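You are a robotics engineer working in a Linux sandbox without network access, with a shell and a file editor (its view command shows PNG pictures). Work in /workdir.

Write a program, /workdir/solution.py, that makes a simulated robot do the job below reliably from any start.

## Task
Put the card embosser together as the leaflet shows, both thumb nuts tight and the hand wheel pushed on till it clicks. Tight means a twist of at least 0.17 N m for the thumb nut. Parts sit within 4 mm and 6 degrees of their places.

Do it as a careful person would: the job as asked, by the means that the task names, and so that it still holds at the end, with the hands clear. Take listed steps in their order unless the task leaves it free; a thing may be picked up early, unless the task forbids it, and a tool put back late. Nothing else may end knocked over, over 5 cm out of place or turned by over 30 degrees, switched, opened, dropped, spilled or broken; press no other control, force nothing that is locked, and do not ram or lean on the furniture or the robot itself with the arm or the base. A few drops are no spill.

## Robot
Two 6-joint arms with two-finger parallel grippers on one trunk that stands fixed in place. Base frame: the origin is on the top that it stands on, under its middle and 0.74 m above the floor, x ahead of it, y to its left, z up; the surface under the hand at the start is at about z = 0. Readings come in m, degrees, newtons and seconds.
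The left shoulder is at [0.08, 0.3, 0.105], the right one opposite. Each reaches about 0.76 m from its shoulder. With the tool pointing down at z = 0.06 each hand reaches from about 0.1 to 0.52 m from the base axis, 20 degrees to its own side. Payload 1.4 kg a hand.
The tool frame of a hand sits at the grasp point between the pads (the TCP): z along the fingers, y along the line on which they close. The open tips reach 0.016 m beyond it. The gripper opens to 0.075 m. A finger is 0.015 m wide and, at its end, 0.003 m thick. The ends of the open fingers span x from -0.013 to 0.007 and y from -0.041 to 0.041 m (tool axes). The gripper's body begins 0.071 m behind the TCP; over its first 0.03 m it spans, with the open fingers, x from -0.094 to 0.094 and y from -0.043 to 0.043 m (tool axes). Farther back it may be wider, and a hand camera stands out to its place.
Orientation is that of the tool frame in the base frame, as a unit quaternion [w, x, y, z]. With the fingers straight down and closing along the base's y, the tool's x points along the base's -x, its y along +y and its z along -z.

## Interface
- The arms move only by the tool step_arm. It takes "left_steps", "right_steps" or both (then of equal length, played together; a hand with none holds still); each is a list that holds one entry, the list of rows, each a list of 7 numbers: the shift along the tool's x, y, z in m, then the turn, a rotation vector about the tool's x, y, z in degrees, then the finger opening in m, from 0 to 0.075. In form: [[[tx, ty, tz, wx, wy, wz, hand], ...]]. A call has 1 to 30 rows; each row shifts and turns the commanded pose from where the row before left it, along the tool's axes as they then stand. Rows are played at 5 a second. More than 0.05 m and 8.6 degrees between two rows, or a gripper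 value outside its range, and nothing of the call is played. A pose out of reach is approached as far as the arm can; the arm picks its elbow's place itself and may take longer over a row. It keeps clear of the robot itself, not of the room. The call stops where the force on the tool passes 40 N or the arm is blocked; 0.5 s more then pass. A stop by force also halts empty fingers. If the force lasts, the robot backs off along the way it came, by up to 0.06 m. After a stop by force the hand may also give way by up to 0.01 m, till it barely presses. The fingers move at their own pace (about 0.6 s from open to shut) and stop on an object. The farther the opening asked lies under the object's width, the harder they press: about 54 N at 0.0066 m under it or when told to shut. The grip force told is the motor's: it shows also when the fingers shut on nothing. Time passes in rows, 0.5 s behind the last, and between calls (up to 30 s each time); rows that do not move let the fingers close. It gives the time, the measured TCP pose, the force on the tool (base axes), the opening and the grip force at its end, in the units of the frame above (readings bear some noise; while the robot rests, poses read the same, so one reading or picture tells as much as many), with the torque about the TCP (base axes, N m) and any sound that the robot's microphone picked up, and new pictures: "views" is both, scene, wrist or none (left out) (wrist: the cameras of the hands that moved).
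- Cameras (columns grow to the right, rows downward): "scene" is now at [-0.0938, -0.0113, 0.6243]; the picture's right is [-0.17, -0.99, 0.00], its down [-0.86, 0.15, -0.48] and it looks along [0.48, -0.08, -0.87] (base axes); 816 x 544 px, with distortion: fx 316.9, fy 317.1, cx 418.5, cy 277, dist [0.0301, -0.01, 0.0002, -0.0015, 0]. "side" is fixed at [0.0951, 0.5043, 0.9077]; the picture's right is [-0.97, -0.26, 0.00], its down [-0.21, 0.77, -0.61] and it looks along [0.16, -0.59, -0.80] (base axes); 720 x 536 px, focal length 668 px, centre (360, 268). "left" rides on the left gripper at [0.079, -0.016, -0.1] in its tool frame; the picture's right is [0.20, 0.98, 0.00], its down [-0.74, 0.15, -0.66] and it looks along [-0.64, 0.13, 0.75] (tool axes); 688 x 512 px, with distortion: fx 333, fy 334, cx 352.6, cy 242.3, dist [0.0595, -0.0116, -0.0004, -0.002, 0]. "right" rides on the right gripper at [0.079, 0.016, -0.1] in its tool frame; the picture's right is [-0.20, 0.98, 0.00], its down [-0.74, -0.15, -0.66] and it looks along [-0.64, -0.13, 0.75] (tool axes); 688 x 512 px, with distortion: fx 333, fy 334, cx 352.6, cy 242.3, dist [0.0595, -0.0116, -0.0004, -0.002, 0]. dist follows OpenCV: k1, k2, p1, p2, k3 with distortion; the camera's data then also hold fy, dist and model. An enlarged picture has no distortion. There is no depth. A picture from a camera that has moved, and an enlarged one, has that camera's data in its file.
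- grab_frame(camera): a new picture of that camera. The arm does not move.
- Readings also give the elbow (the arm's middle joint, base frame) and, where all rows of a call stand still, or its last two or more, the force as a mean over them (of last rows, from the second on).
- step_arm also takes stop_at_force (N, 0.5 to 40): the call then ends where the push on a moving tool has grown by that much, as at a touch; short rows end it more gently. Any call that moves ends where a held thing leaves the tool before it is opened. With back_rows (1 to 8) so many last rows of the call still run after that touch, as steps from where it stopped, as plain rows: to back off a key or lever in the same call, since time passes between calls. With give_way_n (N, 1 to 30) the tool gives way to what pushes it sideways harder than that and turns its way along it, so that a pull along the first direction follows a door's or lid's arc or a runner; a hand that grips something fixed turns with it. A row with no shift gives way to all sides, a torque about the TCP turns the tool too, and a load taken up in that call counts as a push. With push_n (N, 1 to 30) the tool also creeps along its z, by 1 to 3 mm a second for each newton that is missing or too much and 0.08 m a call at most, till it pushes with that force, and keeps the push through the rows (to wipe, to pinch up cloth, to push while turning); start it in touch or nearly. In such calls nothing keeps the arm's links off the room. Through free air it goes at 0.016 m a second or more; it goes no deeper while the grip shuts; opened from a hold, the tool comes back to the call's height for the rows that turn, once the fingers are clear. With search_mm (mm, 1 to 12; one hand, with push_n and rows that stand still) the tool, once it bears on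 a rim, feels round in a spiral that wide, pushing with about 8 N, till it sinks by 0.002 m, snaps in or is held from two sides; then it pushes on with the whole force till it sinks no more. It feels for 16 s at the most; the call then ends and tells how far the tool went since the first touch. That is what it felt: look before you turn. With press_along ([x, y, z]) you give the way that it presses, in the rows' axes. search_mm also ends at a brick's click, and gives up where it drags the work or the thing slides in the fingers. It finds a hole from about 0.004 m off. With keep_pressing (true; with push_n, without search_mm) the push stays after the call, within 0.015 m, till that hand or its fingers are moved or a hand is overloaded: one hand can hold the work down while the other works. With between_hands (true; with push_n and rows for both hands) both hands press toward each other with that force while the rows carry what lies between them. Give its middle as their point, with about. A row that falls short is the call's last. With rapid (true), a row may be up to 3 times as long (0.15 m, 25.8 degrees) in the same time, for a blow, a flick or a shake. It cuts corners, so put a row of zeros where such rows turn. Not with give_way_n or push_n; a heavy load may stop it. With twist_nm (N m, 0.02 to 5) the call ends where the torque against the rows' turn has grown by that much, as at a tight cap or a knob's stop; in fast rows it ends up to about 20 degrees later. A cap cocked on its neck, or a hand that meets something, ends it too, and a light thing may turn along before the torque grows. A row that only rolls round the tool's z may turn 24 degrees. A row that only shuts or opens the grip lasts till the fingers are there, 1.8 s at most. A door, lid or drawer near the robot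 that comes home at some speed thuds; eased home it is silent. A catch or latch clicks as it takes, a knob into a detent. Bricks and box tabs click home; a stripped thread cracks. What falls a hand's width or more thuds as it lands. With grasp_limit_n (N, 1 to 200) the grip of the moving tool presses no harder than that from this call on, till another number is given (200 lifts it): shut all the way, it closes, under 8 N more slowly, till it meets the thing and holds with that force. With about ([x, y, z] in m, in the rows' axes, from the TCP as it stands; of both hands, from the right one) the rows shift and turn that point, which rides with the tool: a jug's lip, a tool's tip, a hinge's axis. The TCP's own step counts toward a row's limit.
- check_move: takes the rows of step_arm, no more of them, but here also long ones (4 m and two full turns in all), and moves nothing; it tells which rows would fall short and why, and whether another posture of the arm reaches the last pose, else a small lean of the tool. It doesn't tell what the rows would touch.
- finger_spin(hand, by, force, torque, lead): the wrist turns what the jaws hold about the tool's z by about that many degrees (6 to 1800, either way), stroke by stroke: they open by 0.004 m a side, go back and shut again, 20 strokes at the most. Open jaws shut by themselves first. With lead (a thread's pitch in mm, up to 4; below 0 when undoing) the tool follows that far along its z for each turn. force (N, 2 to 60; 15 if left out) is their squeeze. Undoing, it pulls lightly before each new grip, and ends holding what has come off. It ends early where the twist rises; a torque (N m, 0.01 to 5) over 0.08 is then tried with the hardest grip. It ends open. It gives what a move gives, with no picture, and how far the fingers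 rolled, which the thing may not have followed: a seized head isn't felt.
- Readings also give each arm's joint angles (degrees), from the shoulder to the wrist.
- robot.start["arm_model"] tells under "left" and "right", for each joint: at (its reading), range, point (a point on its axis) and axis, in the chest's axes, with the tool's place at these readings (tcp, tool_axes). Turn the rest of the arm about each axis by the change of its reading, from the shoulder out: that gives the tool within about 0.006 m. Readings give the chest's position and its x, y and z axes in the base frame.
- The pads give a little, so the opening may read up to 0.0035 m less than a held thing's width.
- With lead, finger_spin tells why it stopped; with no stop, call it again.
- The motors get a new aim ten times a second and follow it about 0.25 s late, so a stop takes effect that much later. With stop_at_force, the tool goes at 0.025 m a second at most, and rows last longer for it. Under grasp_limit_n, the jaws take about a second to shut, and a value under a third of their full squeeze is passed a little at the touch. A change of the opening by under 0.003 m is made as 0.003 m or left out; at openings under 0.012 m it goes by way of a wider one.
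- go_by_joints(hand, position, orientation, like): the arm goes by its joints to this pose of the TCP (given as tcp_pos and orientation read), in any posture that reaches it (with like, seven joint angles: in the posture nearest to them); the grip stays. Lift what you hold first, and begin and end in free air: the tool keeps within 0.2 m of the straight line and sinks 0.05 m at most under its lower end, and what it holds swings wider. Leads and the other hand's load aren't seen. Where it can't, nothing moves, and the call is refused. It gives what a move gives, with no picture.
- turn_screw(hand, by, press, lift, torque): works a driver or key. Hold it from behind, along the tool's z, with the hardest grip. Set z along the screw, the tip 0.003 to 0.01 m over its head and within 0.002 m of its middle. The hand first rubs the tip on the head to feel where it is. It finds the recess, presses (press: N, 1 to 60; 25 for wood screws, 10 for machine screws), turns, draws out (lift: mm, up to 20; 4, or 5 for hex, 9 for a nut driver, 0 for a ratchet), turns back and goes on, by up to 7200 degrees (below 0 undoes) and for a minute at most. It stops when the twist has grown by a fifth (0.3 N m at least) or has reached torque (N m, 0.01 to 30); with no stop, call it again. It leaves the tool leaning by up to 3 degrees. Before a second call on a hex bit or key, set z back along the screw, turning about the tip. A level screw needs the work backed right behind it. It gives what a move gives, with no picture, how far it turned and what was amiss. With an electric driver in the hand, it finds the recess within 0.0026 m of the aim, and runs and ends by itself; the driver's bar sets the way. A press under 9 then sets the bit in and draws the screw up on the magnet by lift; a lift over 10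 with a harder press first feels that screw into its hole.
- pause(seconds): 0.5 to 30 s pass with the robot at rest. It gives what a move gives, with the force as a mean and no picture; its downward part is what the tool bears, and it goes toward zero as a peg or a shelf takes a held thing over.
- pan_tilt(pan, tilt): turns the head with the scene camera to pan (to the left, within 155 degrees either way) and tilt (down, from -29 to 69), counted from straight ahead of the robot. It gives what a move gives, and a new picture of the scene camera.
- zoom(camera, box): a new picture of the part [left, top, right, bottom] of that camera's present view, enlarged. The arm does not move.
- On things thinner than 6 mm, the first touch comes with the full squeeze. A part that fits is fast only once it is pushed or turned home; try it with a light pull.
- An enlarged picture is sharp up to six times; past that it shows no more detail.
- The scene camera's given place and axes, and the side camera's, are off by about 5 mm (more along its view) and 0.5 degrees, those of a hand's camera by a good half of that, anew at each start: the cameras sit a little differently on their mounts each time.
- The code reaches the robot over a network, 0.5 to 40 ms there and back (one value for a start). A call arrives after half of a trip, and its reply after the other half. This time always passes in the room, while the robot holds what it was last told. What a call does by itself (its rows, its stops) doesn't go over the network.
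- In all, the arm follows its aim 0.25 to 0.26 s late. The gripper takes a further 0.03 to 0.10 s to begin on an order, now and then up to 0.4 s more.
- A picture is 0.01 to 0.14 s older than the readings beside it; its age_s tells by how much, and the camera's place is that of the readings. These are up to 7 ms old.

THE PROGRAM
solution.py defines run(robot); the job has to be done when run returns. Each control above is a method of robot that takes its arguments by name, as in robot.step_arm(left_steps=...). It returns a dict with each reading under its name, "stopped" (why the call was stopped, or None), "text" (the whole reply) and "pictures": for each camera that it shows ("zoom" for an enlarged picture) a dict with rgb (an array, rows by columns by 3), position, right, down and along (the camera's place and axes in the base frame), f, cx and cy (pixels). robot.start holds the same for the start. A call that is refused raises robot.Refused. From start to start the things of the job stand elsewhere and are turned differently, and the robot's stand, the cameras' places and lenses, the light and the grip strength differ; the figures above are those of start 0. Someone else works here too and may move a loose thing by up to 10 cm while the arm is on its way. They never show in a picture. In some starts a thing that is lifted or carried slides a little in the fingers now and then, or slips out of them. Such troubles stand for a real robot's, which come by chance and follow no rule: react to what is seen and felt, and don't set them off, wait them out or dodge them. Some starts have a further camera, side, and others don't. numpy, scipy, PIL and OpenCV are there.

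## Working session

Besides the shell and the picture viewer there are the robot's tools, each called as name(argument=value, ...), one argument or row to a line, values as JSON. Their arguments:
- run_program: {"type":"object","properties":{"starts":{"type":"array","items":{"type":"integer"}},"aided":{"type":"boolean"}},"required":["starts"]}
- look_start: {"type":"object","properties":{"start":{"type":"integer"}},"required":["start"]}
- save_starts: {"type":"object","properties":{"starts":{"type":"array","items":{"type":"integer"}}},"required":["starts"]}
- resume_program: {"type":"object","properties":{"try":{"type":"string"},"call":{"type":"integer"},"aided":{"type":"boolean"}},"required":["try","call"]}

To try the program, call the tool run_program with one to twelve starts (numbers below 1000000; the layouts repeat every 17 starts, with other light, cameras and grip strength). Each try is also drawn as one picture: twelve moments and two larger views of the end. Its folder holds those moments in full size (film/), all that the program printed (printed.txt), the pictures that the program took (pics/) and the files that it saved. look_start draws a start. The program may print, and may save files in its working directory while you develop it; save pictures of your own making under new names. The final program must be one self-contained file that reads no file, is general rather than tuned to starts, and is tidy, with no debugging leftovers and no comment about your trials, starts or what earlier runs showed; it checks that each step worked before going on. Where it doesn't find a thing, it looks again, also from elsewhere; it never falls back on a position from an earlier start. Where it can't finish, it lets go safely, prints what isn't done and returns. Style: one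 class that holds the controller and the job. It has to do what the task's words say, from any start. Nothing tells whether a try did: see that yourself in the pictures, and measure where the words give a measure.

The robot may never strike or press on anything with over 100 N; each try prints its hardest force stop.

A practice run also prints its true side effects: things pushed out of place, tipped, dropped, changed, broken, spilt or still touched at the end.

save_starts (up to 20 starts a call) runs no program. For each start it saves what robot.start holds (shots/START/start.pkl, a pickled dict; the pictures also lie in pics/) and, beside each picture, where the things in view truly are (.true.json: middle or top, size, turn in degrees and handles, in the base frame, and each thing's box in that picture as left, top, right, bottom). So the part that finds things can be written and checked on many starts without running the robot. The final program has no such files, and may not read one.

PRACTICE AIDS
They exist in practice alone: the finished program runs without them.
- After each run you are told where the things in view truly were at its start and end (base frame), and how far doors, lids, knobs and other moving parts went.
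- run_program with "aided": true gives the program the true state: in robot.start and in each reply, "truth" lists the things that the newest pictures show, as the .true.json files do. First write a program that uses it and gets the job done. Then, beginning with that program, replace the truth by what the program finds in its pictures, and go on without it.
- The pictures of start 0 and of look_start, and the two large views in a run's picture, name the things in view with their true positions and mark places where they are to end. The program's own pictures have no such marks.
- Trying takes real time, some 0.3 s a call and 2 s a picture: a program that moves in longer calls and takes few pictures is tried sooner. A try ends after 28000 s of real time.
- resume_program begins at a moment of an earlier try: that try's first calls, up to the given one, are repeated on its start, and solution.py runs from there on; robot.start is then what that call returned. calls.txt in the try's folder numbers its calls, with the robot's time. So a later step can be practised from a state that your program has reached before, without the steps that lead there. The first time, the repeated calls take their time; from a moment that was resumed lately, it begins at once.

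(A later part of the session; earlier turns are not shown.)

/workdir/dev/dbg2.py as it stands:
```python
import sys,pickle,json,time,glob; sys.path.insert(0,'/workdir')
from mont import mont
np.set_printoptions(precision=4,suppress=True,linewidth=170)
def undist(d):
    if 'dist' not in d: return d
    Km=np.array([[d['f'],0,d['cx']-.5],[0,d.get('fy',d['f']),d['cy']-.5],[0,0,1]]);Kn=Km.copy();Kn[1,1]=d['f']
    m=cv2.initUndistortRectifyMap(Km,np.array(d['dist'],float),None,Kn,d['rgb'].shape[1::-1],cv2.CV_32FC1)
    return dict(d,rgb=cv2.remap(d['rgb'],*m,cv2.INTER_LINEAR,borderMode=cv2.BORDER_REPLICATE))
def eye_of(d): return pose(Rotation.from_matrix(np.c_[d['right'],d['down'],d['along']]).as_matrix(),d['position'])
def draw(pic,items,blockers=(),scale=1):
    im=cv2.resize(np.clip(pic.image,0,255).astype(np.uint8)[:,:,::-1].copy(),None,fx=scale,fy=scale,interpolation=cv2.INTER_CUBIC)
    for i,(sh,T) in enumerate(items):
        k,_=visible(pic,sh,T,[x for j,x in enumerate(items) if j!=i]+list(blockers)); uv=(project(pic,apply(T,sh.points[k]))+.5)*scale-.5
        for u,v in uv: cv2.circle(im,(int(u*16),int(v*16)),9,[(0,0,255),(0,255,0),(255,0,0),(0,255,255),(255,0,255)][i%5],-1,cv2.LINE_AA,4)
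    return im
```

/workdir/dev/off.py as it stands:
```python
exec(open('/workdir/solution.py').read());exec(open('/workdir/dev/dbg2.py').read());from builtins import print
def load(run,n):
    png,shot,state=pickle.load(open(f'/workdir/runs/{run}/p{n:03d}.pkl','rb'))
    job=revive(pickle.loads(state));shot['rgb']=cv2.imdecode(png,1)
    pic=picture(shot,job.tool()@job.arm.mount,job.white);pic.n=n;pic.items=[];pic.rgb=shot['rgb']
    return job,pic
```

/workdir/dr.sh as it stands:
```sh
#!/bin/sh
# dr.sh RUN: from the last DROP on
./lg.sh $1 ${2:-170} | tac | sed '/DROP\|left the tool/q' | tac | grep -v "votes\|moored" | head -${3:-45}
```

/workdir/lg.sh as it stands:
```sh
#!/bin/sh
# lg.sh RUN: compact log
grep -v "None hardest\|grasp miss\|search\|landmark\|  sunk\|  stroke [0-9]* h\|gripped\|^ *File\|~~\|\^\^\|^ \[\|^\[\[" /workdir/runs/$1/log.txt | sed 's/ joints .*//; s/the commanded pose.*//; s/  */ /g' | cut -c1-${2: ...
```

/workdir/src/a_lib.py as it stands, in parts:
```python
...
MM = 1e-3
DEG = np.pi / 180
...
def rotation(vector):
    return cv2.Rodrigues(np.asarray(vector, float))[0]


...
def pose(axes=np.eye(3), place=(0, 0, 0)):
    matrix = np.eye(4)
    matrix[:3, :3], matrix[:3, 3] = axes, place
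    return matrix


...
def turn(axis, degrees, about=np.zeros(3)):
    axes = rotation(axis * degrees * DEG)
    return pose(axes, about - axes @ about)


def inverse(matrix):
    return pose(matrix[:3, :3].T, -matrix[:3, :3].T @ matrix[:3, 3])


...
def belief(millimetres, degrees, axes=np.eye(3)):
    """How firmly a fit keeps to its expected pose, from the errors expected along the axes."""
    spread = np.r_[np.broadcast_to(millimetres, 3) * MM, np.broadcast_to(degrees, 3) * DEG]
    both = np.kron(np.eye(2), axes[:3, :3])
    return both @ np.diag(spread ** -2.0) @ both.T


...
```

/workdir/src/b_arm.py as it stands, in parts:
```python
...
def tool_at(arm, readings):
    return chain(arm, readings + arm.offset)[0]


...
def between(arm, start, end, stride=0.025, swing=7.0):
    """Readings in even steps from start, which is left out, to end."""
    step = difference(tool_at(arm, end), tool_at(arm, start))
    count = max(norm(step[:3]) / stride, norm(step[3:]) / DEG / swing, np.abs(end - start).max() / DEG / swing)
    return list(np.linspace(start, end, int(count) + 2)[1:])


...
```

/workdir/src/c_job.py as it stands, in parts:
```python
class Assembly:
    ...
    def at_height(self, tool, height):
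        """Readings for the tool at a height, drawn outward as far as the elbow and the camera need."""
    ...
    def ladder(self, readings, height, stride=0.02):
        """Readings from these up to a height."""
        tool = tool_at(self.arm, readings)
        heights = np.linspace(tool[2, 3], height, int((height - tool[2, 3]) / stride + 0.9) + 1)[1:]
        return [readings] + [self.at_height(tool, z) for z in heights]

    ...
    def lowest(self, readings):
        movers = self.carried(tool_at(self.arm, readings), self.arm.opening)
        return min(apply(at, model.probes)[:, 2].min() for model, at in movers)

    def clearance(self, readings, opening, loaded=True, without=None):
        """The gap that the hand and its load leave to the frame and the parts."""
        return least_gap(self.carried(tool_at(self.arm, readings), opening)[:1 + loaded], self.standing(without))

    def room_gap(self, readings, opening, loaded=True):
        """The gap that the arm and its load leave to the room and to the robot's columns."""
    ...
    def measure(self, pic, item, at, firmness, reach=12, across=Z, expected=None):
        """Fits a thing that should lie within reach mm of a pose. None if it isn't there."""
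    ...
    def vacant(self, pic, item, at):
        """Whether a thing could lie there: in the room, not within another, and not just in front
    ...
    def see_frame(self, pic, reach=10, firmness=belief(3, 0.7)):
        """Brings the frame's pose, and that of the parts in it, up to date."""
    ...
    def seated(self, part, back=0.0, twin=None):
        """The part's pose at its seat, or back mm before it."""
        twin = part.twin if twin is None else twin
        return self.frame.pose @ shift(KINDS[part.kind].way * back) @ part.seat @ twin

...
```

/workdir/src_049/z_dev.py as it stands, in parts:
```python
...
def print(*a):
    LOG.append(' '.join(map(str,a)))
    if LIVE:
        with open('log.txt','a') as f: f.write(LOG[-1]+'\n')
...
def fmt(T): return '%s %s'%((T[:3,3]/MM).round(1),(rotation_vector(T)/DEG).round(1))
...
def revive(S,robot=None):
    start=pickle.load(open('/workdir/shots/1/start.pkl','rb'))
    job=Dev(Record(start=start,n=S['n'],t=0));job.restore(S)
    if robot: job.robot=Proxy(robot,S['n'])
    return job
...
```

View /workdir/v/a.png

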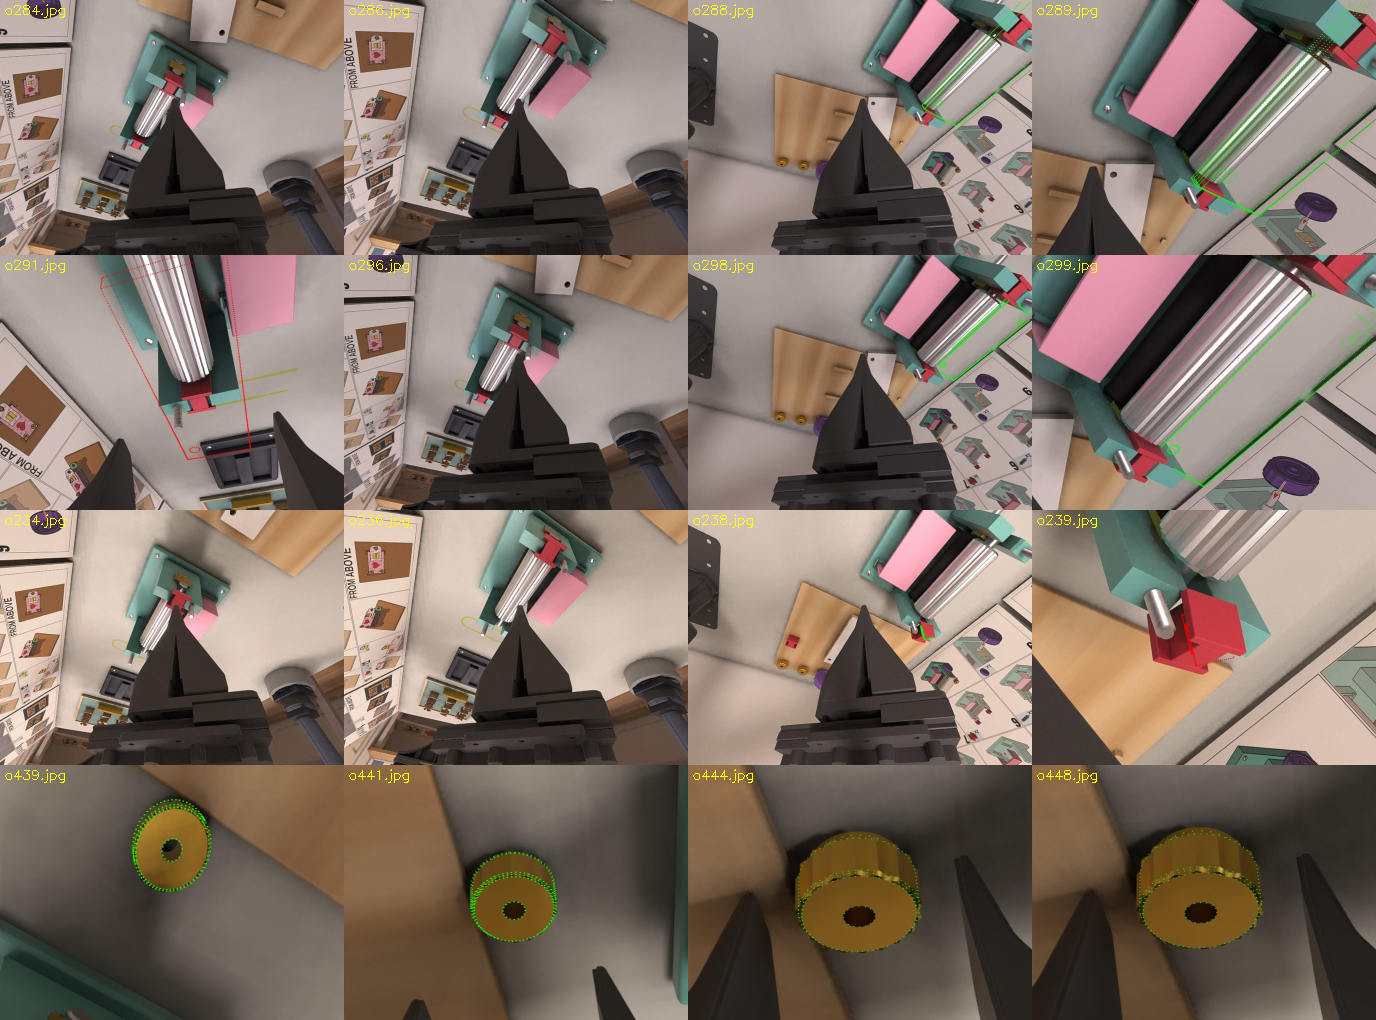

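```bash
cd /workdir && python3 - <<'E'
import glob,re,collections,numpy as np
S=collections.defaultdict(list)
for f in glob.glob('runs/04[89]_*/log.txt')+glob.glob('runs/050_*/log.txt'):
    for l in open(f):
        if l.startswith('== call'): break
        m=re.match(r'\s+search \d+ (\D+) [\d.]+s match ([\d.]+) colour ([\d.]+) share ([\d.]+)',l)
        if m: S[m[1]].append([float(m[i]) for i in (2,3,4)])
for k,v in S.items(): v=np.array(v);print(k,len(v),'match',np.percentile(v[:,0],[0,5,25,50]).round(2),'colour',np.percentile(v[:,1],[0,5,25]).round(2),'share',np.percentile(v[:,2],[0,5,25]).round(2))
E
for r in 130 131 132 133 134 136 137 138 139 141; do awk -v r=$r '/DROP|left the tool/{on=1;print r,$0} on&&/search.*match/{print "    ",$0} /gripped/{on=0}' runs/050_start$r/log.txt | sed 's/  */ /g' | cut -c1-110; done | head -120
```

```text
frame 36 match [0.83 0.85 0.87 0.89] colour [0.98 0.98 0.98] share [0.57 0.63 0.79]
rubber roller 36 match [0.79 0.81 0.86 0.87] colour [0.95 0.95 0.95] share [0.77 0.84 0.91]
bridge plate 36 match [0.88 0.89 0.96 1.  ] colour [1. 1. 1.] share [0.64 0.66 0.78]
fluted roller 36 match [0.75 0.82 0.92 0.94] colour [0.95 1.   1.  ] share [0.8 1.  1. ]
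feed table 36 match [0.76 0.79 0.84 0.86] colour [0.88 0.98 1.  ] share [0.5  0.51 0.68]
bearing block 72 match [0.84 0.88 0.92 0.93] colour [0.9 1.  1. ] share [1. 1. 1.]
pressure block 72 match [0.72 0.75 0.8  0.82] colour [0.9 1.  1. ] share [0.84 0.86 1.  ]
thumb nut 72 match [0.92 0.94 0.95 0.97] colour [0.98 0.98 1.  ] share [0.59 0.91 1.  ]
hand wheel 36 match [0.72 0.76 0.82 0.87] colour [1. 1. 1.] share [0.45 0.5  0.72]
130 ! 85 step_arm stopped in row 9 (right hand): the held thing left the tool; the commanded pose is now the m
 search 92 bearing block 6.9s match 0.94 colour 1.00 share 1.00 [ 231.9 -226.8 16.3] [ 18.4 -116.6 -116.7]
 search 93 bearing block 1.7s match 0.96 colour 1.00 share 1.00 [ 219.5 -209.3 15.8] [89.5 16. 14. ]
 search 95 bearing block 5.2s match 0.96 colour 0.98 share 1.00 [ 230.4 -351.1 3.4] [ 2.2 0.9 169.4]
130 ! 131 step_arm stopped in row 1 (right hand): the held thing left the tool; the commanded pose is now the 
 search 140 bearing block 14.4s match 0.79 colour 1.00 share 1.00 [204.1 -86.6 14.2] [51.3 92.6 90.3]
 search 141 bearing block 5.2s match 0.94 colour 1.00 share 1.00 [211.6 -82.8 6.4] [ 28.2 -110.5 -112.2]
 search 143 bearing block 5.2s match 0.99 colour 0.85 share 1.00 [210.4 -86.3 10.4] [ 29.8 -111. -110.1]
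130 DROP 171 bearing block [-143.3 -36. 45.8] [0.7 0. 1.7]
 search 179 bearing block 18.1s match 0.88 colour 0.73 share 1.00 [ 219.8 -113.5 18.6] [ 2.2 -151.6 -95.4]
 search 180 bearing block 5.0s match 0.88 colour 0.95 share 1.00 [ 219.3 -114.8 -10.8] [ 2.3 -25.3 -176.1]
 search 184 bearing block 17.6s match 0.90 colour 0.73 share 1.00 [ 220.1 -112.5 18.9] [ 3.3 -151.6 -94.9]
 search 185 bearing block 4.6s match 0.91 colour 0.88 share 1.00 [ 218.6 -123.3 -6.5] [ 2.7 -144.2 -106.3]
 search 187 bearing block 6.3s match 1.00 colour 1.00 share 1.00 [ 220.1 -104.7 -0.1] [ 0.2 -0.3 -178.5]
 search 189 bearing block 6.6s match 0.97 colour 0.93 share 1.00 [ 219.2 -104.4 -1.6] [0. 1. 1.5]
130 DROP 254 pressure block [-145. -51.9 93.6] [ -0. -1.3 -54.7]
 search 262 pressure block 9.8s match 0.84 colour 0.82 share 1.00 [ 230.1 -110.3 16.6] [ 83. -43.5 -44.4]
 search 263 pressure block 7.7s match 0.98 colour 0.80 share 1.00 [ 221.3 -108.9 -4.3] [ 1.2 0.5 -56.6]
 search 265 pressure block 1.6s match 1.00 colour 0.93 share 1.00 [ 222.6 -116.6 -2.2] [ -0.4 -0.9 -56.1]
130 DROP 274 pressure block [ -0.2 -58.6 119.7] [ 0.2 -0. 0.1]
131 DROP 83 bearing block [ -90.1 -231.7 105.7] [-0.7 -0.2 -2.6]
 search 91 bearing block 8.7s match 0.96 colour 1.00 share 1.00 [ 288.6 -295.5 18.4] [52.6 79. 46.3]
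 search 92 bearing block 2.7s match 1.00 colour 1.00 share 1.00 [ 297.8 -301.2 2.7] [-0.3 -0.1 -2.2]
 search 94 bearing block 3.7s match 0.99 colour 0.98 share 1.00 [ 296.3 -300.8 3.7] [ 2.2 1.5 177.5]
131 DROP 187 pressure block [ -33.5 -128.9 136. ] [ 0.1 -0.3 -0.2]
 search 215 pressure block 6.6s match 0.73 colour 1.00 share 0.59 [ 364. -208.7 4.4] [-0.2 -0.2 -1.8]
 search 218 pressure block 3.4s match 0.98 colour 1.00 share 1.00 [ 237.1 -345.9 3.7] [-1.2 0.3 -2.8]
131 DROP 315 thumb nut [-18.5 -60.5 135.3] [0.3 0.6 0.1]
 search 323 thumb nut 14.7s match 0.83 colour 0.80 share 1.00 [ 323.2 -181. 15.3] [-15.9 94.2 53.3]
 search 324 thumb nut 4.7s match 0.98 colour 0.75 share 1.00 [ 325.4 -180.6 18.1] [-34.2 86.5 33.5]
 search 326 thumb nut 3.6s match 1.00 colour 1.00 share 1.00 [ 282.9 -395. 4. ] [-0.7 1.8 0. ]
131 ! 611 step_arm stopped in row 5 (right hand): the held thing left the tool; the commanded pose is now the 
 search 620 thumb nut 27.6s match 0.86 colour 0.88 share 1.00 [ 251.5 -104.3 7.8] [ 13.1 22.8 -59. ]
 search 621 thumb nut 5.6s match 0.94 colour 1.00 share 1.00 [ 242. -102.3 12.1] [ 2.8 92.1 -2.8]
 search 623 thumb nut 1.4s match 0.87 colour 1.00 share 1.00 [235.9 -97.9 13.2] [ 2.5 90.9 -2.5]
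132 DROP 79 bearing block [ -80.6 -224. 103.2] [-0.1 -0.5 0.5]
 search 87 bearing block 11.7s match 0.78 colour 1.00 share 1.00 [ 254.7 -250.5 20.8] [ -0.5 -151.5 -95.2]
 search 88 bearing block 2.0s match 1.00 colour 1.00 share 1.00 [ 254. -247.6 1.8] [ -0. -0.7 -179.8]
 search 90 bearing block 1.6s match 0.86 colour 1.00 share 1.00 [ 259.3 -225.7 15.8] [ 136.4 2.4 -117.1]
 search 92 bearing block 3.1s match 0.98 colour 0.98 share 1.00 [ 253.9 -291.1 3.9] [ 2. 0.7 179.9]
133 ! 129 step_arm stopped in row 6 (right hand): the held thing left the tool; the commanded pose is now the 
 search 136 bearing block 17.6s match 0.98 colour 0.84 share 0.86 [127.2 -59.9 18.4] [70.3 59.2 29. ]
 search 137 bearing block 5.2s match 1.00 colour 0.87 share 0.67 [135.5 -64.8 -2.8] [ 1. -0.3 -31.7]
 search 140 bearing block 5.8s match 1.00 colour 0.90 share 1.00 [135.9 -62.7 -1.6] [ 0. -0.9 -31.6]
133 DROP 494 thumb nut [-146.3 -34.9 2. ] [ 7.8 -6.5 89.6]
 search 508 thumb nut 3.7s match 1.00 colour 1.00 share 1.00 [ 194.5 -411.5 1.9] [-2.2 -1.9 0. ]
 search 512 thumb nut 6.3s match 0.95 colour 1.00 share 1.00 [ 194.4 -408.5 5.5] [-0.6 -0. -0. ]
 search 513 thumb nut 3.9s match 1.00 colour 0.98 share 1.00 [ 196.3 -408.3 4.2] [2. 1.4 0. ]
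 search 517 thumb nut 5.3s match 0.84 colour 1.00 share 1.00 [ 195.3 -405.4 11.1] [ 8.8 32.8 146.9]
 search 518 thumb nut 3.6s match 1.00 colour 0.98 share 1.00 [ 197.7 -406.6 7.1] [ 2.5 -1.4 0. ]
 search 522 thumb nut 7.9s match 0.81 colour 0.98 share 1.00 [ 196.7 -407.3 10.4] [ 0.6 39.4 175.6]
 search 523 thumb nut 3.0s match 1.00 colour 0.98 share 1.00 [ 197.5 -407.6 4.7] [2.3 0.7 0. ]
 search 527 thumb nut 7.4s match 0.84 colour 0.98 share 1.00 [ 193.9 -405.9 11.2] [-13.5 22.8 59.1]
 search 528 thumb nut 5.1s match 1.00 colour 1.00 share 1.00 [ 196.9 -406.6 6.5] [ 2.6 -1.2 0. ]
 search 532 thumb nut 9.7s match 0.88 colour 1.00 share 1.00 [ 193.6 -406.1 10.8] [ 8.5 33.1 146.9]
 search 533 thumb nut 4.9s match 0.99 colour 0.98 share 1.00 [ 199.3 -406.9 6.9] [ 2.6 -1.4 0. ]
 search 537 thumb nut 5.7s match 0.90 colour 1.00 share 1.00 [ 193. -405.8 11. ] [ 8.5 33.2 146.9]
 search 538 thumb nut 3.1s match 1.00 colour 0.98 share 1.00 [ 197.3 -406.5 6.8] [ 2.6 -1. 0. ]
 search 542 thumb nut 5.6s match 0.88 colour 0.98 share 1.00 [ 195.2 -405.6 11.3] [ 5.1 36.2 161.2]
 search 543 thumb nut 3.8s match 1.00 colour 1.00 share 1.00 [ 196.5 -405.9 4.9] [2.5 0.7 0. ]
 search 545 thumb nut 1.0s match 0.97 colour 1.00 share 1.00 [ 196.7 -408.9 6.4] [ 0.6 -0.4 0. ]
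133 DROP 777 hand wheel [-144.6 -35.7 38.1] [-0.5 -0.2 30.2]
 search 791 hand wheel 1.1s match 0.94 colour 1.00 share 1.00 [ 307.9 -392.4 33.8] [-2.2 25. 5.4]
 search 794 hand wheel 1.6s match 0.94 colour 1.00 share 0.58 [ 305.8 -389.8 30.6] [-0.6 25. 3.6]
 search 795 hand wheel 1.0s match 0.95 colour 1.00 share 0.60 [ 308.6 -390.4 31.4] [ 37.6 1.4 -168.8]
 search 798 hand wheel 1.2s match 0.92 colour 0.95 share 0.93 [ 309.2 -392.8 31.9] [-2.1 24.9 5.8]
134 DROP 255 thumb nut [ -98.9 -283.8 141.3] [-2.5 -5.8 -2.1]
 search 263 thumb nut 7.4s match 0.89 colour 1.00 share 1.00 [ 284.1 -347.9 2.1] [-0.3 0.9 0. ]
 search 264 thumb nut 5.5s match 0.99 colour 1.00 share 1.00 [ 280.8 -346. 3.4] [2.9 0.6 0. ]
 search 266 thumb nut 4.3s match 1.00 colour 1.00 share 1.00 [ 283.1 -347.8 3.5] [-1.2 1.9 -0. ]
134 DROP 428 thumb nut [ 18.3 -74.6 132.2] [ 0.8 -14.8 -48.1]
 search 438 thumb nut 7.4s match 0.80 colour 1.00 share 1.00 [ 377.8 -186.6 -3.8] [-0.4 -0.9 0. ]
 search 439 thumb nut 1.5s match 1.00 colour 1.00 share 1.00 [ 377.9 -185.7 -3.1] [-0.6 1.9 0. ]
 search 441 thumb nut 1.9s match 0.99 colour 1.00 share 1.00 [ 376. -185. -3.7] [0.3 2.2 0. ]
 search 457 thumb nut 3.3s match 0.75 colour 0.98 share 1.00 [ 372. -190.3 3.2] [ 5.1 36.4 161.2]
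 search 458 thumb nut 3.0s match 0.99 colour 1.00 share 1.00 [ 372.8 -185.7 1.1] [-1.8 2.1 -0. ]
 search 460 thumb nut 2.4s match 0.97 colour 1.00 share 1.00 [ 374.5 -185.1 -2.5] [ 0. 2.9 -0. ]
 search 476 thumb nut 2.0s match 0.75 colour 1.00 share 1.00 [ 372. -185.4 5.2] [-0.3 -0.3 -0. ]
 search 477 thumb nut 1.2s match 1.00 colour 1.00 share 1.00 [ 372.1 -187.3 -1.5] [-1.8 5.9 -0. ]
 search 479 thumb nut 1.4s match 0.99 colour 1.00 share 1.00 [ 375.9 -184.3 -2.8] [0.7 2.2 0. ]
 search 481 thumb nut 3.6s match 1.00 colour 1.00 share 1.00 [ 375.6 -185.9 -5.8] [-0.4 1.4 0. ]
 search 483 thumb nut 6.0s match 0.99 colour 1.00 share 1.00 [ 373.3 -185.5 -2.2] [-0.1 3.6 0. ]
 search 499 thumb nut 5.0s match 0.74 colour 1.00 share 1.00 [ 370.9 -188.6 4.4] [-12.8 22.5 59. ]
 search 500 thumb nut 5.0s match 0.98 colour 1.00 share 1.00 [ 369.9 -185.8 -0.3] [-0.6 6.2 0. ]
 search 502 thumb nut 4.4s match 0.98 colour 1.00 share 1.00 [ 373.1 -184.2 -1.8] [0.9 3.8 0. ]
 search 518 thumb nut 2.2s match 0.76 colour 1.00 share 1.00 [ 375.4 -189. 8. ] [ 12. -29.1 -132.4]
 search 519 thumb nut 1.9s match 0.99 colour 1.00 share 1.00 [ 371.2 -186. -0.1] [-1.6 5.9 -0. ]
 search 521 thumb nut 4.5s match 0.98 colour 0.98 share 0.95 [ 374.9 -183.9 -3. ] [1.9 0.4 0. ]
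 search 528 thumb nut 3.4s match 0.78 colour 0.98 share 1.00 [ 371.3 -190.6 4. ] [ 4.8 36.3 161.3]
 search 529 thumb nut 2.6s match 0.99 colour 1.00 share 1.00 [ 376.6 -186.9 -4.9] [ 1.3 3.6 -0. ]
 search 531 thumb nut 2.7s match 1.00 colour 1.00 share 1.00 [ 373.9 -184.4 -3.3] [0.8 3.1 0. ]
 search 546 thumb nut 0.7s match 0.76 colour 1.00 share 1.00 [ 376.2 -188.6 7.1] [-28.9 12.4 132.4]
 search 547 thumb nut 1.5s match 0.99 colour 1.00 share 1.00 [ 373.5 -188.2 -4.2] [-2.3 5.7 -0. ]
 search 549 thumb nut 0.9s match 0.98 colour 0.97 share 0.65 [ 375.4 -183.3 -2.3] [ 1.7 -0.4 0. ]
 search 556 thumb nut 0.7s match 0.75 colour 0.98 share 1.00 [ 371.4 -190.9 3.2] [ 4.9 36.5 161.2]
 search 557 thumb nut 0.8s match 1.00 colour 1.00 share 1.00 [ 377.3 -186.8 -4.6] [ 0.8 5.2 -0. ]
 search 559 thumb nut 1.0s match 1.00 colour 1.00 share 1.00 [ 374.5 -182.1 -5. ] [ 0.6 -0.3 0. ]
 search 561 thumb nut 1.1s match 1.00 colour 1.00 share 1.00 [ 374.7 -183.8 -4.5] [ 0.9 -0.4 0. ]
 search 575 thumb nut 0.7s match 0.82 colour 1.00 share 0.80 [ 371.7 -188.6 5.7] [ 0.3 -38.4 -175.8]
 search 576 thumb nut 0.9s match 0.98 colour 0.97 share 0.72 [ 374.5 -184.9 -0.4] [ 7.6 22.3 148.2]
 search 578 thumb nut 0.9s match 1.00 colour 0.98 share 0.89 [ 375.1 -183.2 -3.4] [2.2 0.5 0. ]
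 search 580 thumb nut 0.8s match 0.97 colour 1.00 share 1.00 [ 374.4 -183.6 -2.1] [-1.5 0.1 -0. ]
136 DROP 209 pressure block [-122.6 -84.9 74. ] [ 0.7 -0.6 -0.3]
 search 217 pressure block 16.3s match 0.93 colour 0.82 share 1.00 [ 259.5 -163.7 18.2] [ 1.2 149. 97. ]
 search 218 pressure block 2.2s match 0.96 colour 1.00 share 1.00 [ 260.8 -156.8 -3.3] [-0.2 -0. -1.4]
 search 220 pressure block 1.7s match 0.99 colour 1.00 share 1.00 [ 263.1 -154. -4.4] [ -2.1 0.5 178. ]
136 ! 290 step_arm stopped in row 6 (right hand): the held thing left the tool; the commanded pose is now the 
 search 297 thumb nut 4.7s match 0.85 colour 1.00 share 1.00 [ 268.1 -415.8 11.1] [-25. 16.2 117.5]
 search 298 thumb nut 1.9s match 0.99 colour 1.00 share 1.00 [ 265.8 -421.3 3.7] [-0.6 -2.3 0. ]
 search 300 thumb nut 4.3s match 1.00 colour 1.00 share 1.00 [ 219.6 -395.7 2.2] [-1.4 1.2 -0. ]
136 DROP 465 thumb nut [-108.1 -350. 122.1] [ -0.3 0.1 -29.2]
 search 473 thumb nut 2.5s match 0.83 colour 1.00 share 1.00 [ 267.6 -416.8 10.9] [ 6.9 -32.9 -147.2]
 search 474 thumb nut 3.1s match 1.00 colour 1.00 share 1.00 [ 262.8 -419.8 2.9] [-0. 0.1 0. ]
 search 476 thumb nut 3.1s match 0.98 colour 0.98 share 1.00 [ 266.3 -419.7 3.4] [ 1.3 -0.5 -0. ]
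137 DROP 272 bridge plate [ -2.1 -2.2 138.6] [-0.6 0.5 0. ]
 search 282 bridge plate 19.9s match 0.99 colour 1.00 share 0.77 [382.5 -67.2 110.7] [ 7.3 -1.9 3.7]
 search 283 bridge plate 4.4s match 1.00 colour 1.00 share 0.78 [381.7 -66.1 111.2] [ 7.3 -1.4 2.9]
138 DROP 120 bearing block [-146.3 -36.7 4.2] [ -0.3 0.2 -60.1]
 search 134 bearing block 5.0s match 0.93 colour 0.95 share 1.00 [ 206.9 -244. 2.4] [ -1.9 -0.6 -174.2]
 search 139 bearing block 13.2s match 0.78 colour 1.00 share 1.00 [ 209.2 -241.6 2.8] [-0.8 0.1 9.1]
```

```bash
cd /workdir && sed -n '/DROP 494/,/gauge/p' runs/050_start133/log.txt | grep -v "search\|None hardest" | sed 's/  */ /g' | cut -c1-190 | head -50; grep -n "call.*thumb" runs/050_start133/log.txt | tr '\n' ';'; sed -n '/== call 4[67][0-9] /,/DROP 494/p' runs/050_start133/log.txt | grep -v "None hardest" | sed 's/  */ /g' | cut -c1-190 | head
```

```text
 DROP 494 thumb nut [-146.3 -34.9 2. ] [ 7.8 -6.5 89.6]
Trouble: dropped on purpose.
== call 508 t 1328 real 1175 thumb nut
 plan thumb nut ease -3.3 [ 3. 0. 20.8] [ 0. 15. 0.] [ 196.8 -407.7 5.6] [ 0.4 -0.2 -0. ]
 stage 1.6 ('[ 200.9 -400.5 25.2] [-18. 31.3 58.1]', '[191.9 -55.8 1.4] [ -4.8 -8.1 -60.5]', '[194.5 -60.4 22. ] [ 13.7 23.5 -59.5]')
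Trouble: there is no clear way.
== call 514 t 1371 real 1253 thumb nut
 plan thumb nut ease -3.8 [ 3. 0. 20.8] [ 0. 15. 0.] [ 197.4 -407.2 7. ] [ -0.2 -0.7 150. ]
 stage 1.6 ('[ 197.3 -399. 26.6] [-27.3 26.8 86.9]', '[191.9 -55.8 1.4] [ -4.8 -8.1 -60.5]', '[194.5 -60.4 22. ] [ 13.7 23.5 -59.5]')
Trouble: there is no clear way.
== call 519 t 1400 real 1332 thumb nut
 plan thumb nut ease -3.8 [ 3. 0. 20.8] [ 0. 15. 0.] [ 197.8 -407.2 5.7] [ -0.2 -0.4 179.8]
 stage 1.6 ('[ 200. -399.2 25.3] [-22.7 29.6 72.3]', '[191.9 -55.8 1.4] [ -4.8 -8.1 -60.5]', '[194.5 -60.4 22. ] [ 13.7 23.5 -59.5]')
Trouble: there is no clear way.
== call 524 t 1431 real 1442 thumb nut
 plan thumb nut ease -3.4 [ 3. 0. 20.8] [ 0. 15. 0.] [ 196.7 -407.3 6.4] [ 0.3 -0.5 60. ]
 stage 1.6 ('[ 200.8 -400.1 26. ] [-18. 31.2 58.1]', '[191.9 -55.8 1.4] [ -4.8 -8.1 -60.5]', '[194.5 -60.4 22. ] [ 13.7 23.5 -59.5]')
Trouble: there is no clear way.
== call 529 t 1462 real 1562 thumb nut
 plan thumb nut ease -4.0 [ 3. 0. 20.8] [ 0. 15. 0.] [ 198.9 -407.6 6.6] [ -0. -0.6 150. ]
 stage 1.6 ('[ 198.9 -399.3 26.2] [-27.2 27. 87. ]', '[191.9 -55.8 1.4] [ -4.8 -8.1 -60.5]', '[194.5 -60.4 22. ] [ 13.7 23.5 -59.5]')
Trouble: there is no clear way.
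== call 534 t 1493 real 1668 thumb nut
 plan thumb nut ease -3.9 [ 3. 0. 20.8] [ 0. 15. 0.] [ 197.1 -407.1 6.7] [ -0.2 -0.7 150. ]
 stage 1.6 ('[ 199.2 -399.1 26.3] [-22.6 29.3 72.5]', '[191.9 -55.8 1.4] [ -4.8 -8.1 -60.5]', '[194.5 -60.4 22. ] [ 13.7 23.5 -59.5]')
Trouble: there is no clear way.
== call 539 t 1523 real 1745 thumb nut
 plan thumb nut ease -3.1 [ 3. 0. 20.8] [ 0. 15. 0.] [ 196.7 -405.9 5.7] [ -0.1 -0.4 164.6]
 stage 1.0 ('[ 196.7 -396.6 24.5] [-31.2 -31.1 -86.4]', '[200.3 -74.4 1.4] [ 2.4 8.8 -30.5]', '[194.7 -71.1 21.4] [ -8.3 -30.3 -29.8]')
 grasp miss [-1. -2. -2.1] [ 0.3 0.4 -0.4]
 grasp miss [0.4 2. 0.5] [-0.3 0.4 -0.1]
 grasp miss [ 1.1 -0.1 0.8] [ 0.1 -0.1 -0. ]
 gripped 0.023 54.3
== call 565 t 1600 real 1934 thumb nut
 plan thumb nut ease 2.5 [-4. 0. 20.5] [ 0. -20. 0.] [201.1 -79.7 1.6] [ 0.2 0.9 -30.8]
 grasp miss [ 0.9 -2.7 -4.4] [ 0.5 0.3 -0.1]
 grasp miss [0.2 0.3 1.1] [0.5 0.1 0.1]
 gripped 0.023 53.8
 stud 579 0.96 1.00 [-0.1 0. -0. ] [0. 0. 0.]
 gauge 0.7 aside 5.1
163:== call 314 t 718 real 662 thumb nut;201:== call 479 t 1227 real 929 thumb nut;204:== call 481 t 1262 real 1110 thumb nut;213:== call 508 t 1328 real 1175 thumb nut;219:== call 514 t 1371 real 1253 thumb nut;225:== call 519 t 1400 real 1332 thumb nut;231:== call 524 t 1431 real 1442 thumb nut;237:== call 529 t 1462 real 1562 thumb nut;243:== call 534 t 1493 real 1668 thumb nut;249:== call 539 t 1523 real 1745 thumb nut;260:== call 565 t 1600 real 1934 thumb nut;== call 479 t 1227 real 929 thumb nut
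 plan thumb nut ease -0.9 [-5.8 0. 19.6] [ 0. -30. 0.] [ 199.6 -398.3 3. ] [-0. -0. 0.]
 stage 0.5 ('[ 201.6 -397.7 24. ] [-1.3 9.9 15. ]', '[190.3 -54.8 1.4] [ 14.1 -0.1 178.8]', '[191.6 -54.8 22.5] [ -1.6 0. 179.4]')
== call 481 t 1262 real 1110 thumb nut
 plan thumb nut ease -1.1 [ 4.9 0. 20.1] [ 0. 25. 0.] [ 201.6 -402.3 1.4] [-0.2 0.3 15. ]
 stage 1.8 ('[ 205.4 -395.9 21.6] [-15.7 27.6 58.6]', '[191.4 -53.7 1.4] [ 7. -7.1 89.2]', '[191.5 -49.6 22.5] [-16.4 16.5 88.3]')
 grasp miss [ 2.7 4.4 -0.9] [-1.4 0.5 -0.3]
 grasp miss [ 1.1 0.8 -1.1] [0. 0.5 0.1]
 gripped 0.0228 54.5
 DROP 494 thumb nut [-146.3 -34.9 2. ] [ 7.8 -6.5 89.6]
```

```bash
cd /workdir && cat > dev/t76.py <<'E'
exec(open('off.py').read())
j=revive(pickle.load(open('/workdir/runs/050_start133/s514.pkl','rb')))
tool=pose(rotation(np.array([-27.3,26.8,86.9])*DEG),np.array([197.3,-399,26.6])*MM)@turn(Y,180)
arm=j.arm;arm.opening=0.042
print(j.arm.goal/DEG)
tg=j.at_height(tool,tool[2,3]+0.05);print(tg/DEG,j.room_gap(tg,0.042),j.clearance(tg,0.042))
def gaps(path): return np.min([(j.clearance(step, arm.opening), j.room_gap(step, arm.opening)) for step in path], 0)
low = max(tool_at(arm, end)[2, 3] for end in (arm.goal, tg))
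for height in np.arange(low, max(low, 0.26) + 0.01, 0.02):
    up, down = j.ladder(arm.goal, height), j.ladder(tg, height)
    if any(r is None for r in up+down): print(height,'None',[r is None for r in up+down]);continue
    over = between(arm, up[-1], down[-1]);print('%.3f'%height,(down[-1]/DEG).round(),gaps(down)/MM,gaps(over)/MM,min(j.lowest(r) for r in over))
E
cd dev && python3 t76.py
```

```text
[-11.2522 -19.6826 102.1798  83.7593  84.488   65.6107]
[ 12.96   -23.9452 147.2618  66.0791 121.2367 -72.9245] 0.012279963293951646 0.02
0.210 [ 22. -33. 132.  85. 142. -58.] [20.      6.5775] [ 20.     -28.6556] 0.14610515996949347
0.230 [ 19. -33. 127.  85. 142. -63.] [20.      6.6045] [ 20.     -15.3668] 0.16407191651594222
0.250 [ 23. -34. 129.  85. 152. -55.] [20.      2.4477] [ 20.     -19.7477] 0.17068334144183084
0.270 [ 19. -33. 123.  85. 149. -63.] [20.      2.4859] [20.     -7.3268] 0.18846366462683373
```

```bash
cd /workdir && cat > dev/t77.py <<'E'
exec(open('off.py').read())
for n in (234,236,238):
    j,pic=load('050_start135',n);p=j.parts[5];j.see_frame(pic)
    for back in (0,6,13):
        f=j.measure(pic,p,j.seated(p,back),belief(3,3),5)
        print(n,back,f and ('%.2f %.2f %.0f'%(f.match,f.share,f.evidence),fmt(inverse(j.seated(p))@f.pose),j.vacant(pic,p,f.pose)))
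E
cd dev && python3 t77.py; ./../dr.sh 050_start130 150 0; cd ..; sed -n '/DROP 274/,/== call.*bridge/p' runs/050_start130/log.txt | grep -v "None hardest\|line up\|grasp" | sed 's/  */ /g' | cut -c1-150 | head -30;  sed -n '/DROP 272/,/== call.*thumb/p' runs/050_start137/log.txt | grep -v "None hardest\|line up\|grasp" | sed 's/  */ /g' | cut -c1-150 | head -30
```

```text
234 0 ('0.73 0.73 66', '[-0.1 -0.7  0.7] [-1.7  1.1  2. ]', True)
234 6 ('0.79 0.75 97', '[ 0.6 -2.7  4.6] [-1.7  1.2  1.8]', True)
234 13 ('0.73 0.78 54', '[ 1.5 -5.   9.8] [-0.9  1.4  1.5]', np.False_)
236 0 ('0.66 0.81 21', '[ 0.2 -2.1  2.5] [ 3.4  1.1 -0.5]', True)
236 6 ('0.70 0.84 46', '[ 0.5 -2.8  6.4] [ 3.5  1.6 -0.1]', True)
236 13 ('0.87 0.89 135', '[ 0.5 -3.7 12.7] [4.9 5.8 1.9]', True)
   see 238 pressure block NONE
238 0 None
   see 238 pressure block NONE
238 6 None
238 13 ('0.65 0.95 16', '[ 1.7 -2.3 15.4] [ 3.4 -1.8  0.8]', True)
 DROP 274 pressure block [ -0.2 -58.6 119.7] [ 0.2 -0. 0.1]
Trouble: dropped on purpose.
== call 279 t 651 real 718 pressure block
 search 282 pressure block 18.9s None
 search 284 pressure block 10.3s None
 search 286 pressure block 11.1s None
 search 288 pressure block 3.1s None
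 search 290 pressure block 4.4s None
 search 292 pressure block 0.0s None
 search 294 pressure block 0.2s None
 search 296 pressure block 2.0s None
 search 298 pressure block 4.0s None
 search 300 pressure block 4.7s None
 search 302 pressure block 5.8s None
 placed 303 ('0.96 0.55', '[ 1.1 -1.2 -0.2] [-0.4 0.5 0.1]')
== call 303 t 716 real 809 pressure block
 plan pressure block ease -8.4 [ 4. 0. 25.] [ 0. 20. 0.] [ 184.4 -343.4 3.2] [ -0. 0. -10.2]
 stage 2.6 ('[ 184.4 -343.4 26.4] [-0. 0. 79.8]', '[219.3 -99.9 -0.3] [ 0. 0. -0.]', '[219.3 -99.9 22.9] [ 0. -0. 90.]')
 gripped 0.0209 52.7
 search 323 pressure block 3.2s match 0.98 colour 1.00 share 1.00 [ 218.5 -101. -0.8] [ 0.8 -0.1 0.8]
== call 323 t 756 real 830 pressure block
 plan pressure block ease 2.6 [-2. 0. 25.5] [ 0. -10. 0.] [ 218.5 -100.9 -0.9] [ 0.6 -0. 0.8]
 search 325 pressure block 2.6s match 1.00 colour 1.00 share 1.00 [ 221.1 -101.2 -2.3] [ 1.1 -0.2 -179.7]
 gripped 0.0184 39.2
 seen in 3.2
 seen in 4.1
 down 2.8 [0.3, -0.8, -0.3]
 seen down 1.9
 placed 373 ('0.98 0.88', '[ 0.6 -0.5 -0.5] [-0.1 -0.9 0.4]')
== call 373 t 885 real 913 bridge plate
 DROP 272 bridge plate [ -2.1 -2.2 138.6] [-0.6 0.5 0. ]
Trouble: dropped on purpose.
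== call 277 t 649 real 582 bridge plate
 search 280 bridge plate 28.4s None
 search 282 bridge plate 19.9s match 0.99 colour 1.00 share 0.77 [382.5 -67.2 110.7] [ 7.3 -1.9 3.7]
 search 283 bridge plate 4.4s match 1.00 colour 1.00 share 0.78 [381.7 -66.1 111.2] [ 7.3 -1.4 2.9]
 plan bridge plate ease 4.0 [ -0. -20.5 13.4] [ 11.8 -11.8 89.4] [381.7 -66.2 111.2] [ 7.3 -1.5 2.9]
 search 285 bridge plate 4.0s None
 gripped 0.0515 49.5
 seen in 10.7
 down 1.7 [0.2, 0.2, -0.9]
 seen down 1.5
 placed 318 ('0.98 0.85', '[ 0.6 -0.5 3. ] [-0.2 0.1 -0.3]')
 placed 318 ('0.98 0.85', '[ 0.6 -0.5 3. ] [-0.2 0. -0.3]')
 placed 320 ('0.97 0.88', '[0.4 0.6 1.1] [ 0.5 0.1 -0.2]')
 landmark 322 ('0.97', '[ 0.1 0.7 -0. ] [ 0. 0. -0.]') [382.4 -60.4 0.8] [ 0.3 -0.2 -0. ]
 landmark 322 ('0.97', '[ 0.2 0.8 -0. ] [ 0. 0. -0.]') [382.4 -60.3 0.7] [ 0.3 -0.2 -0. ]
 landmark 322 ('0.97', '[ 0.2 0.8 -0. ] [ 0. 0. -0.]') [382.4 -60.3 0.7] [ 0.3 -0.2 -0. ]
== call 322 t 764 real 725 thumb nut./../dr.sh: line 3: ./lg.sh: No such file or directory
```

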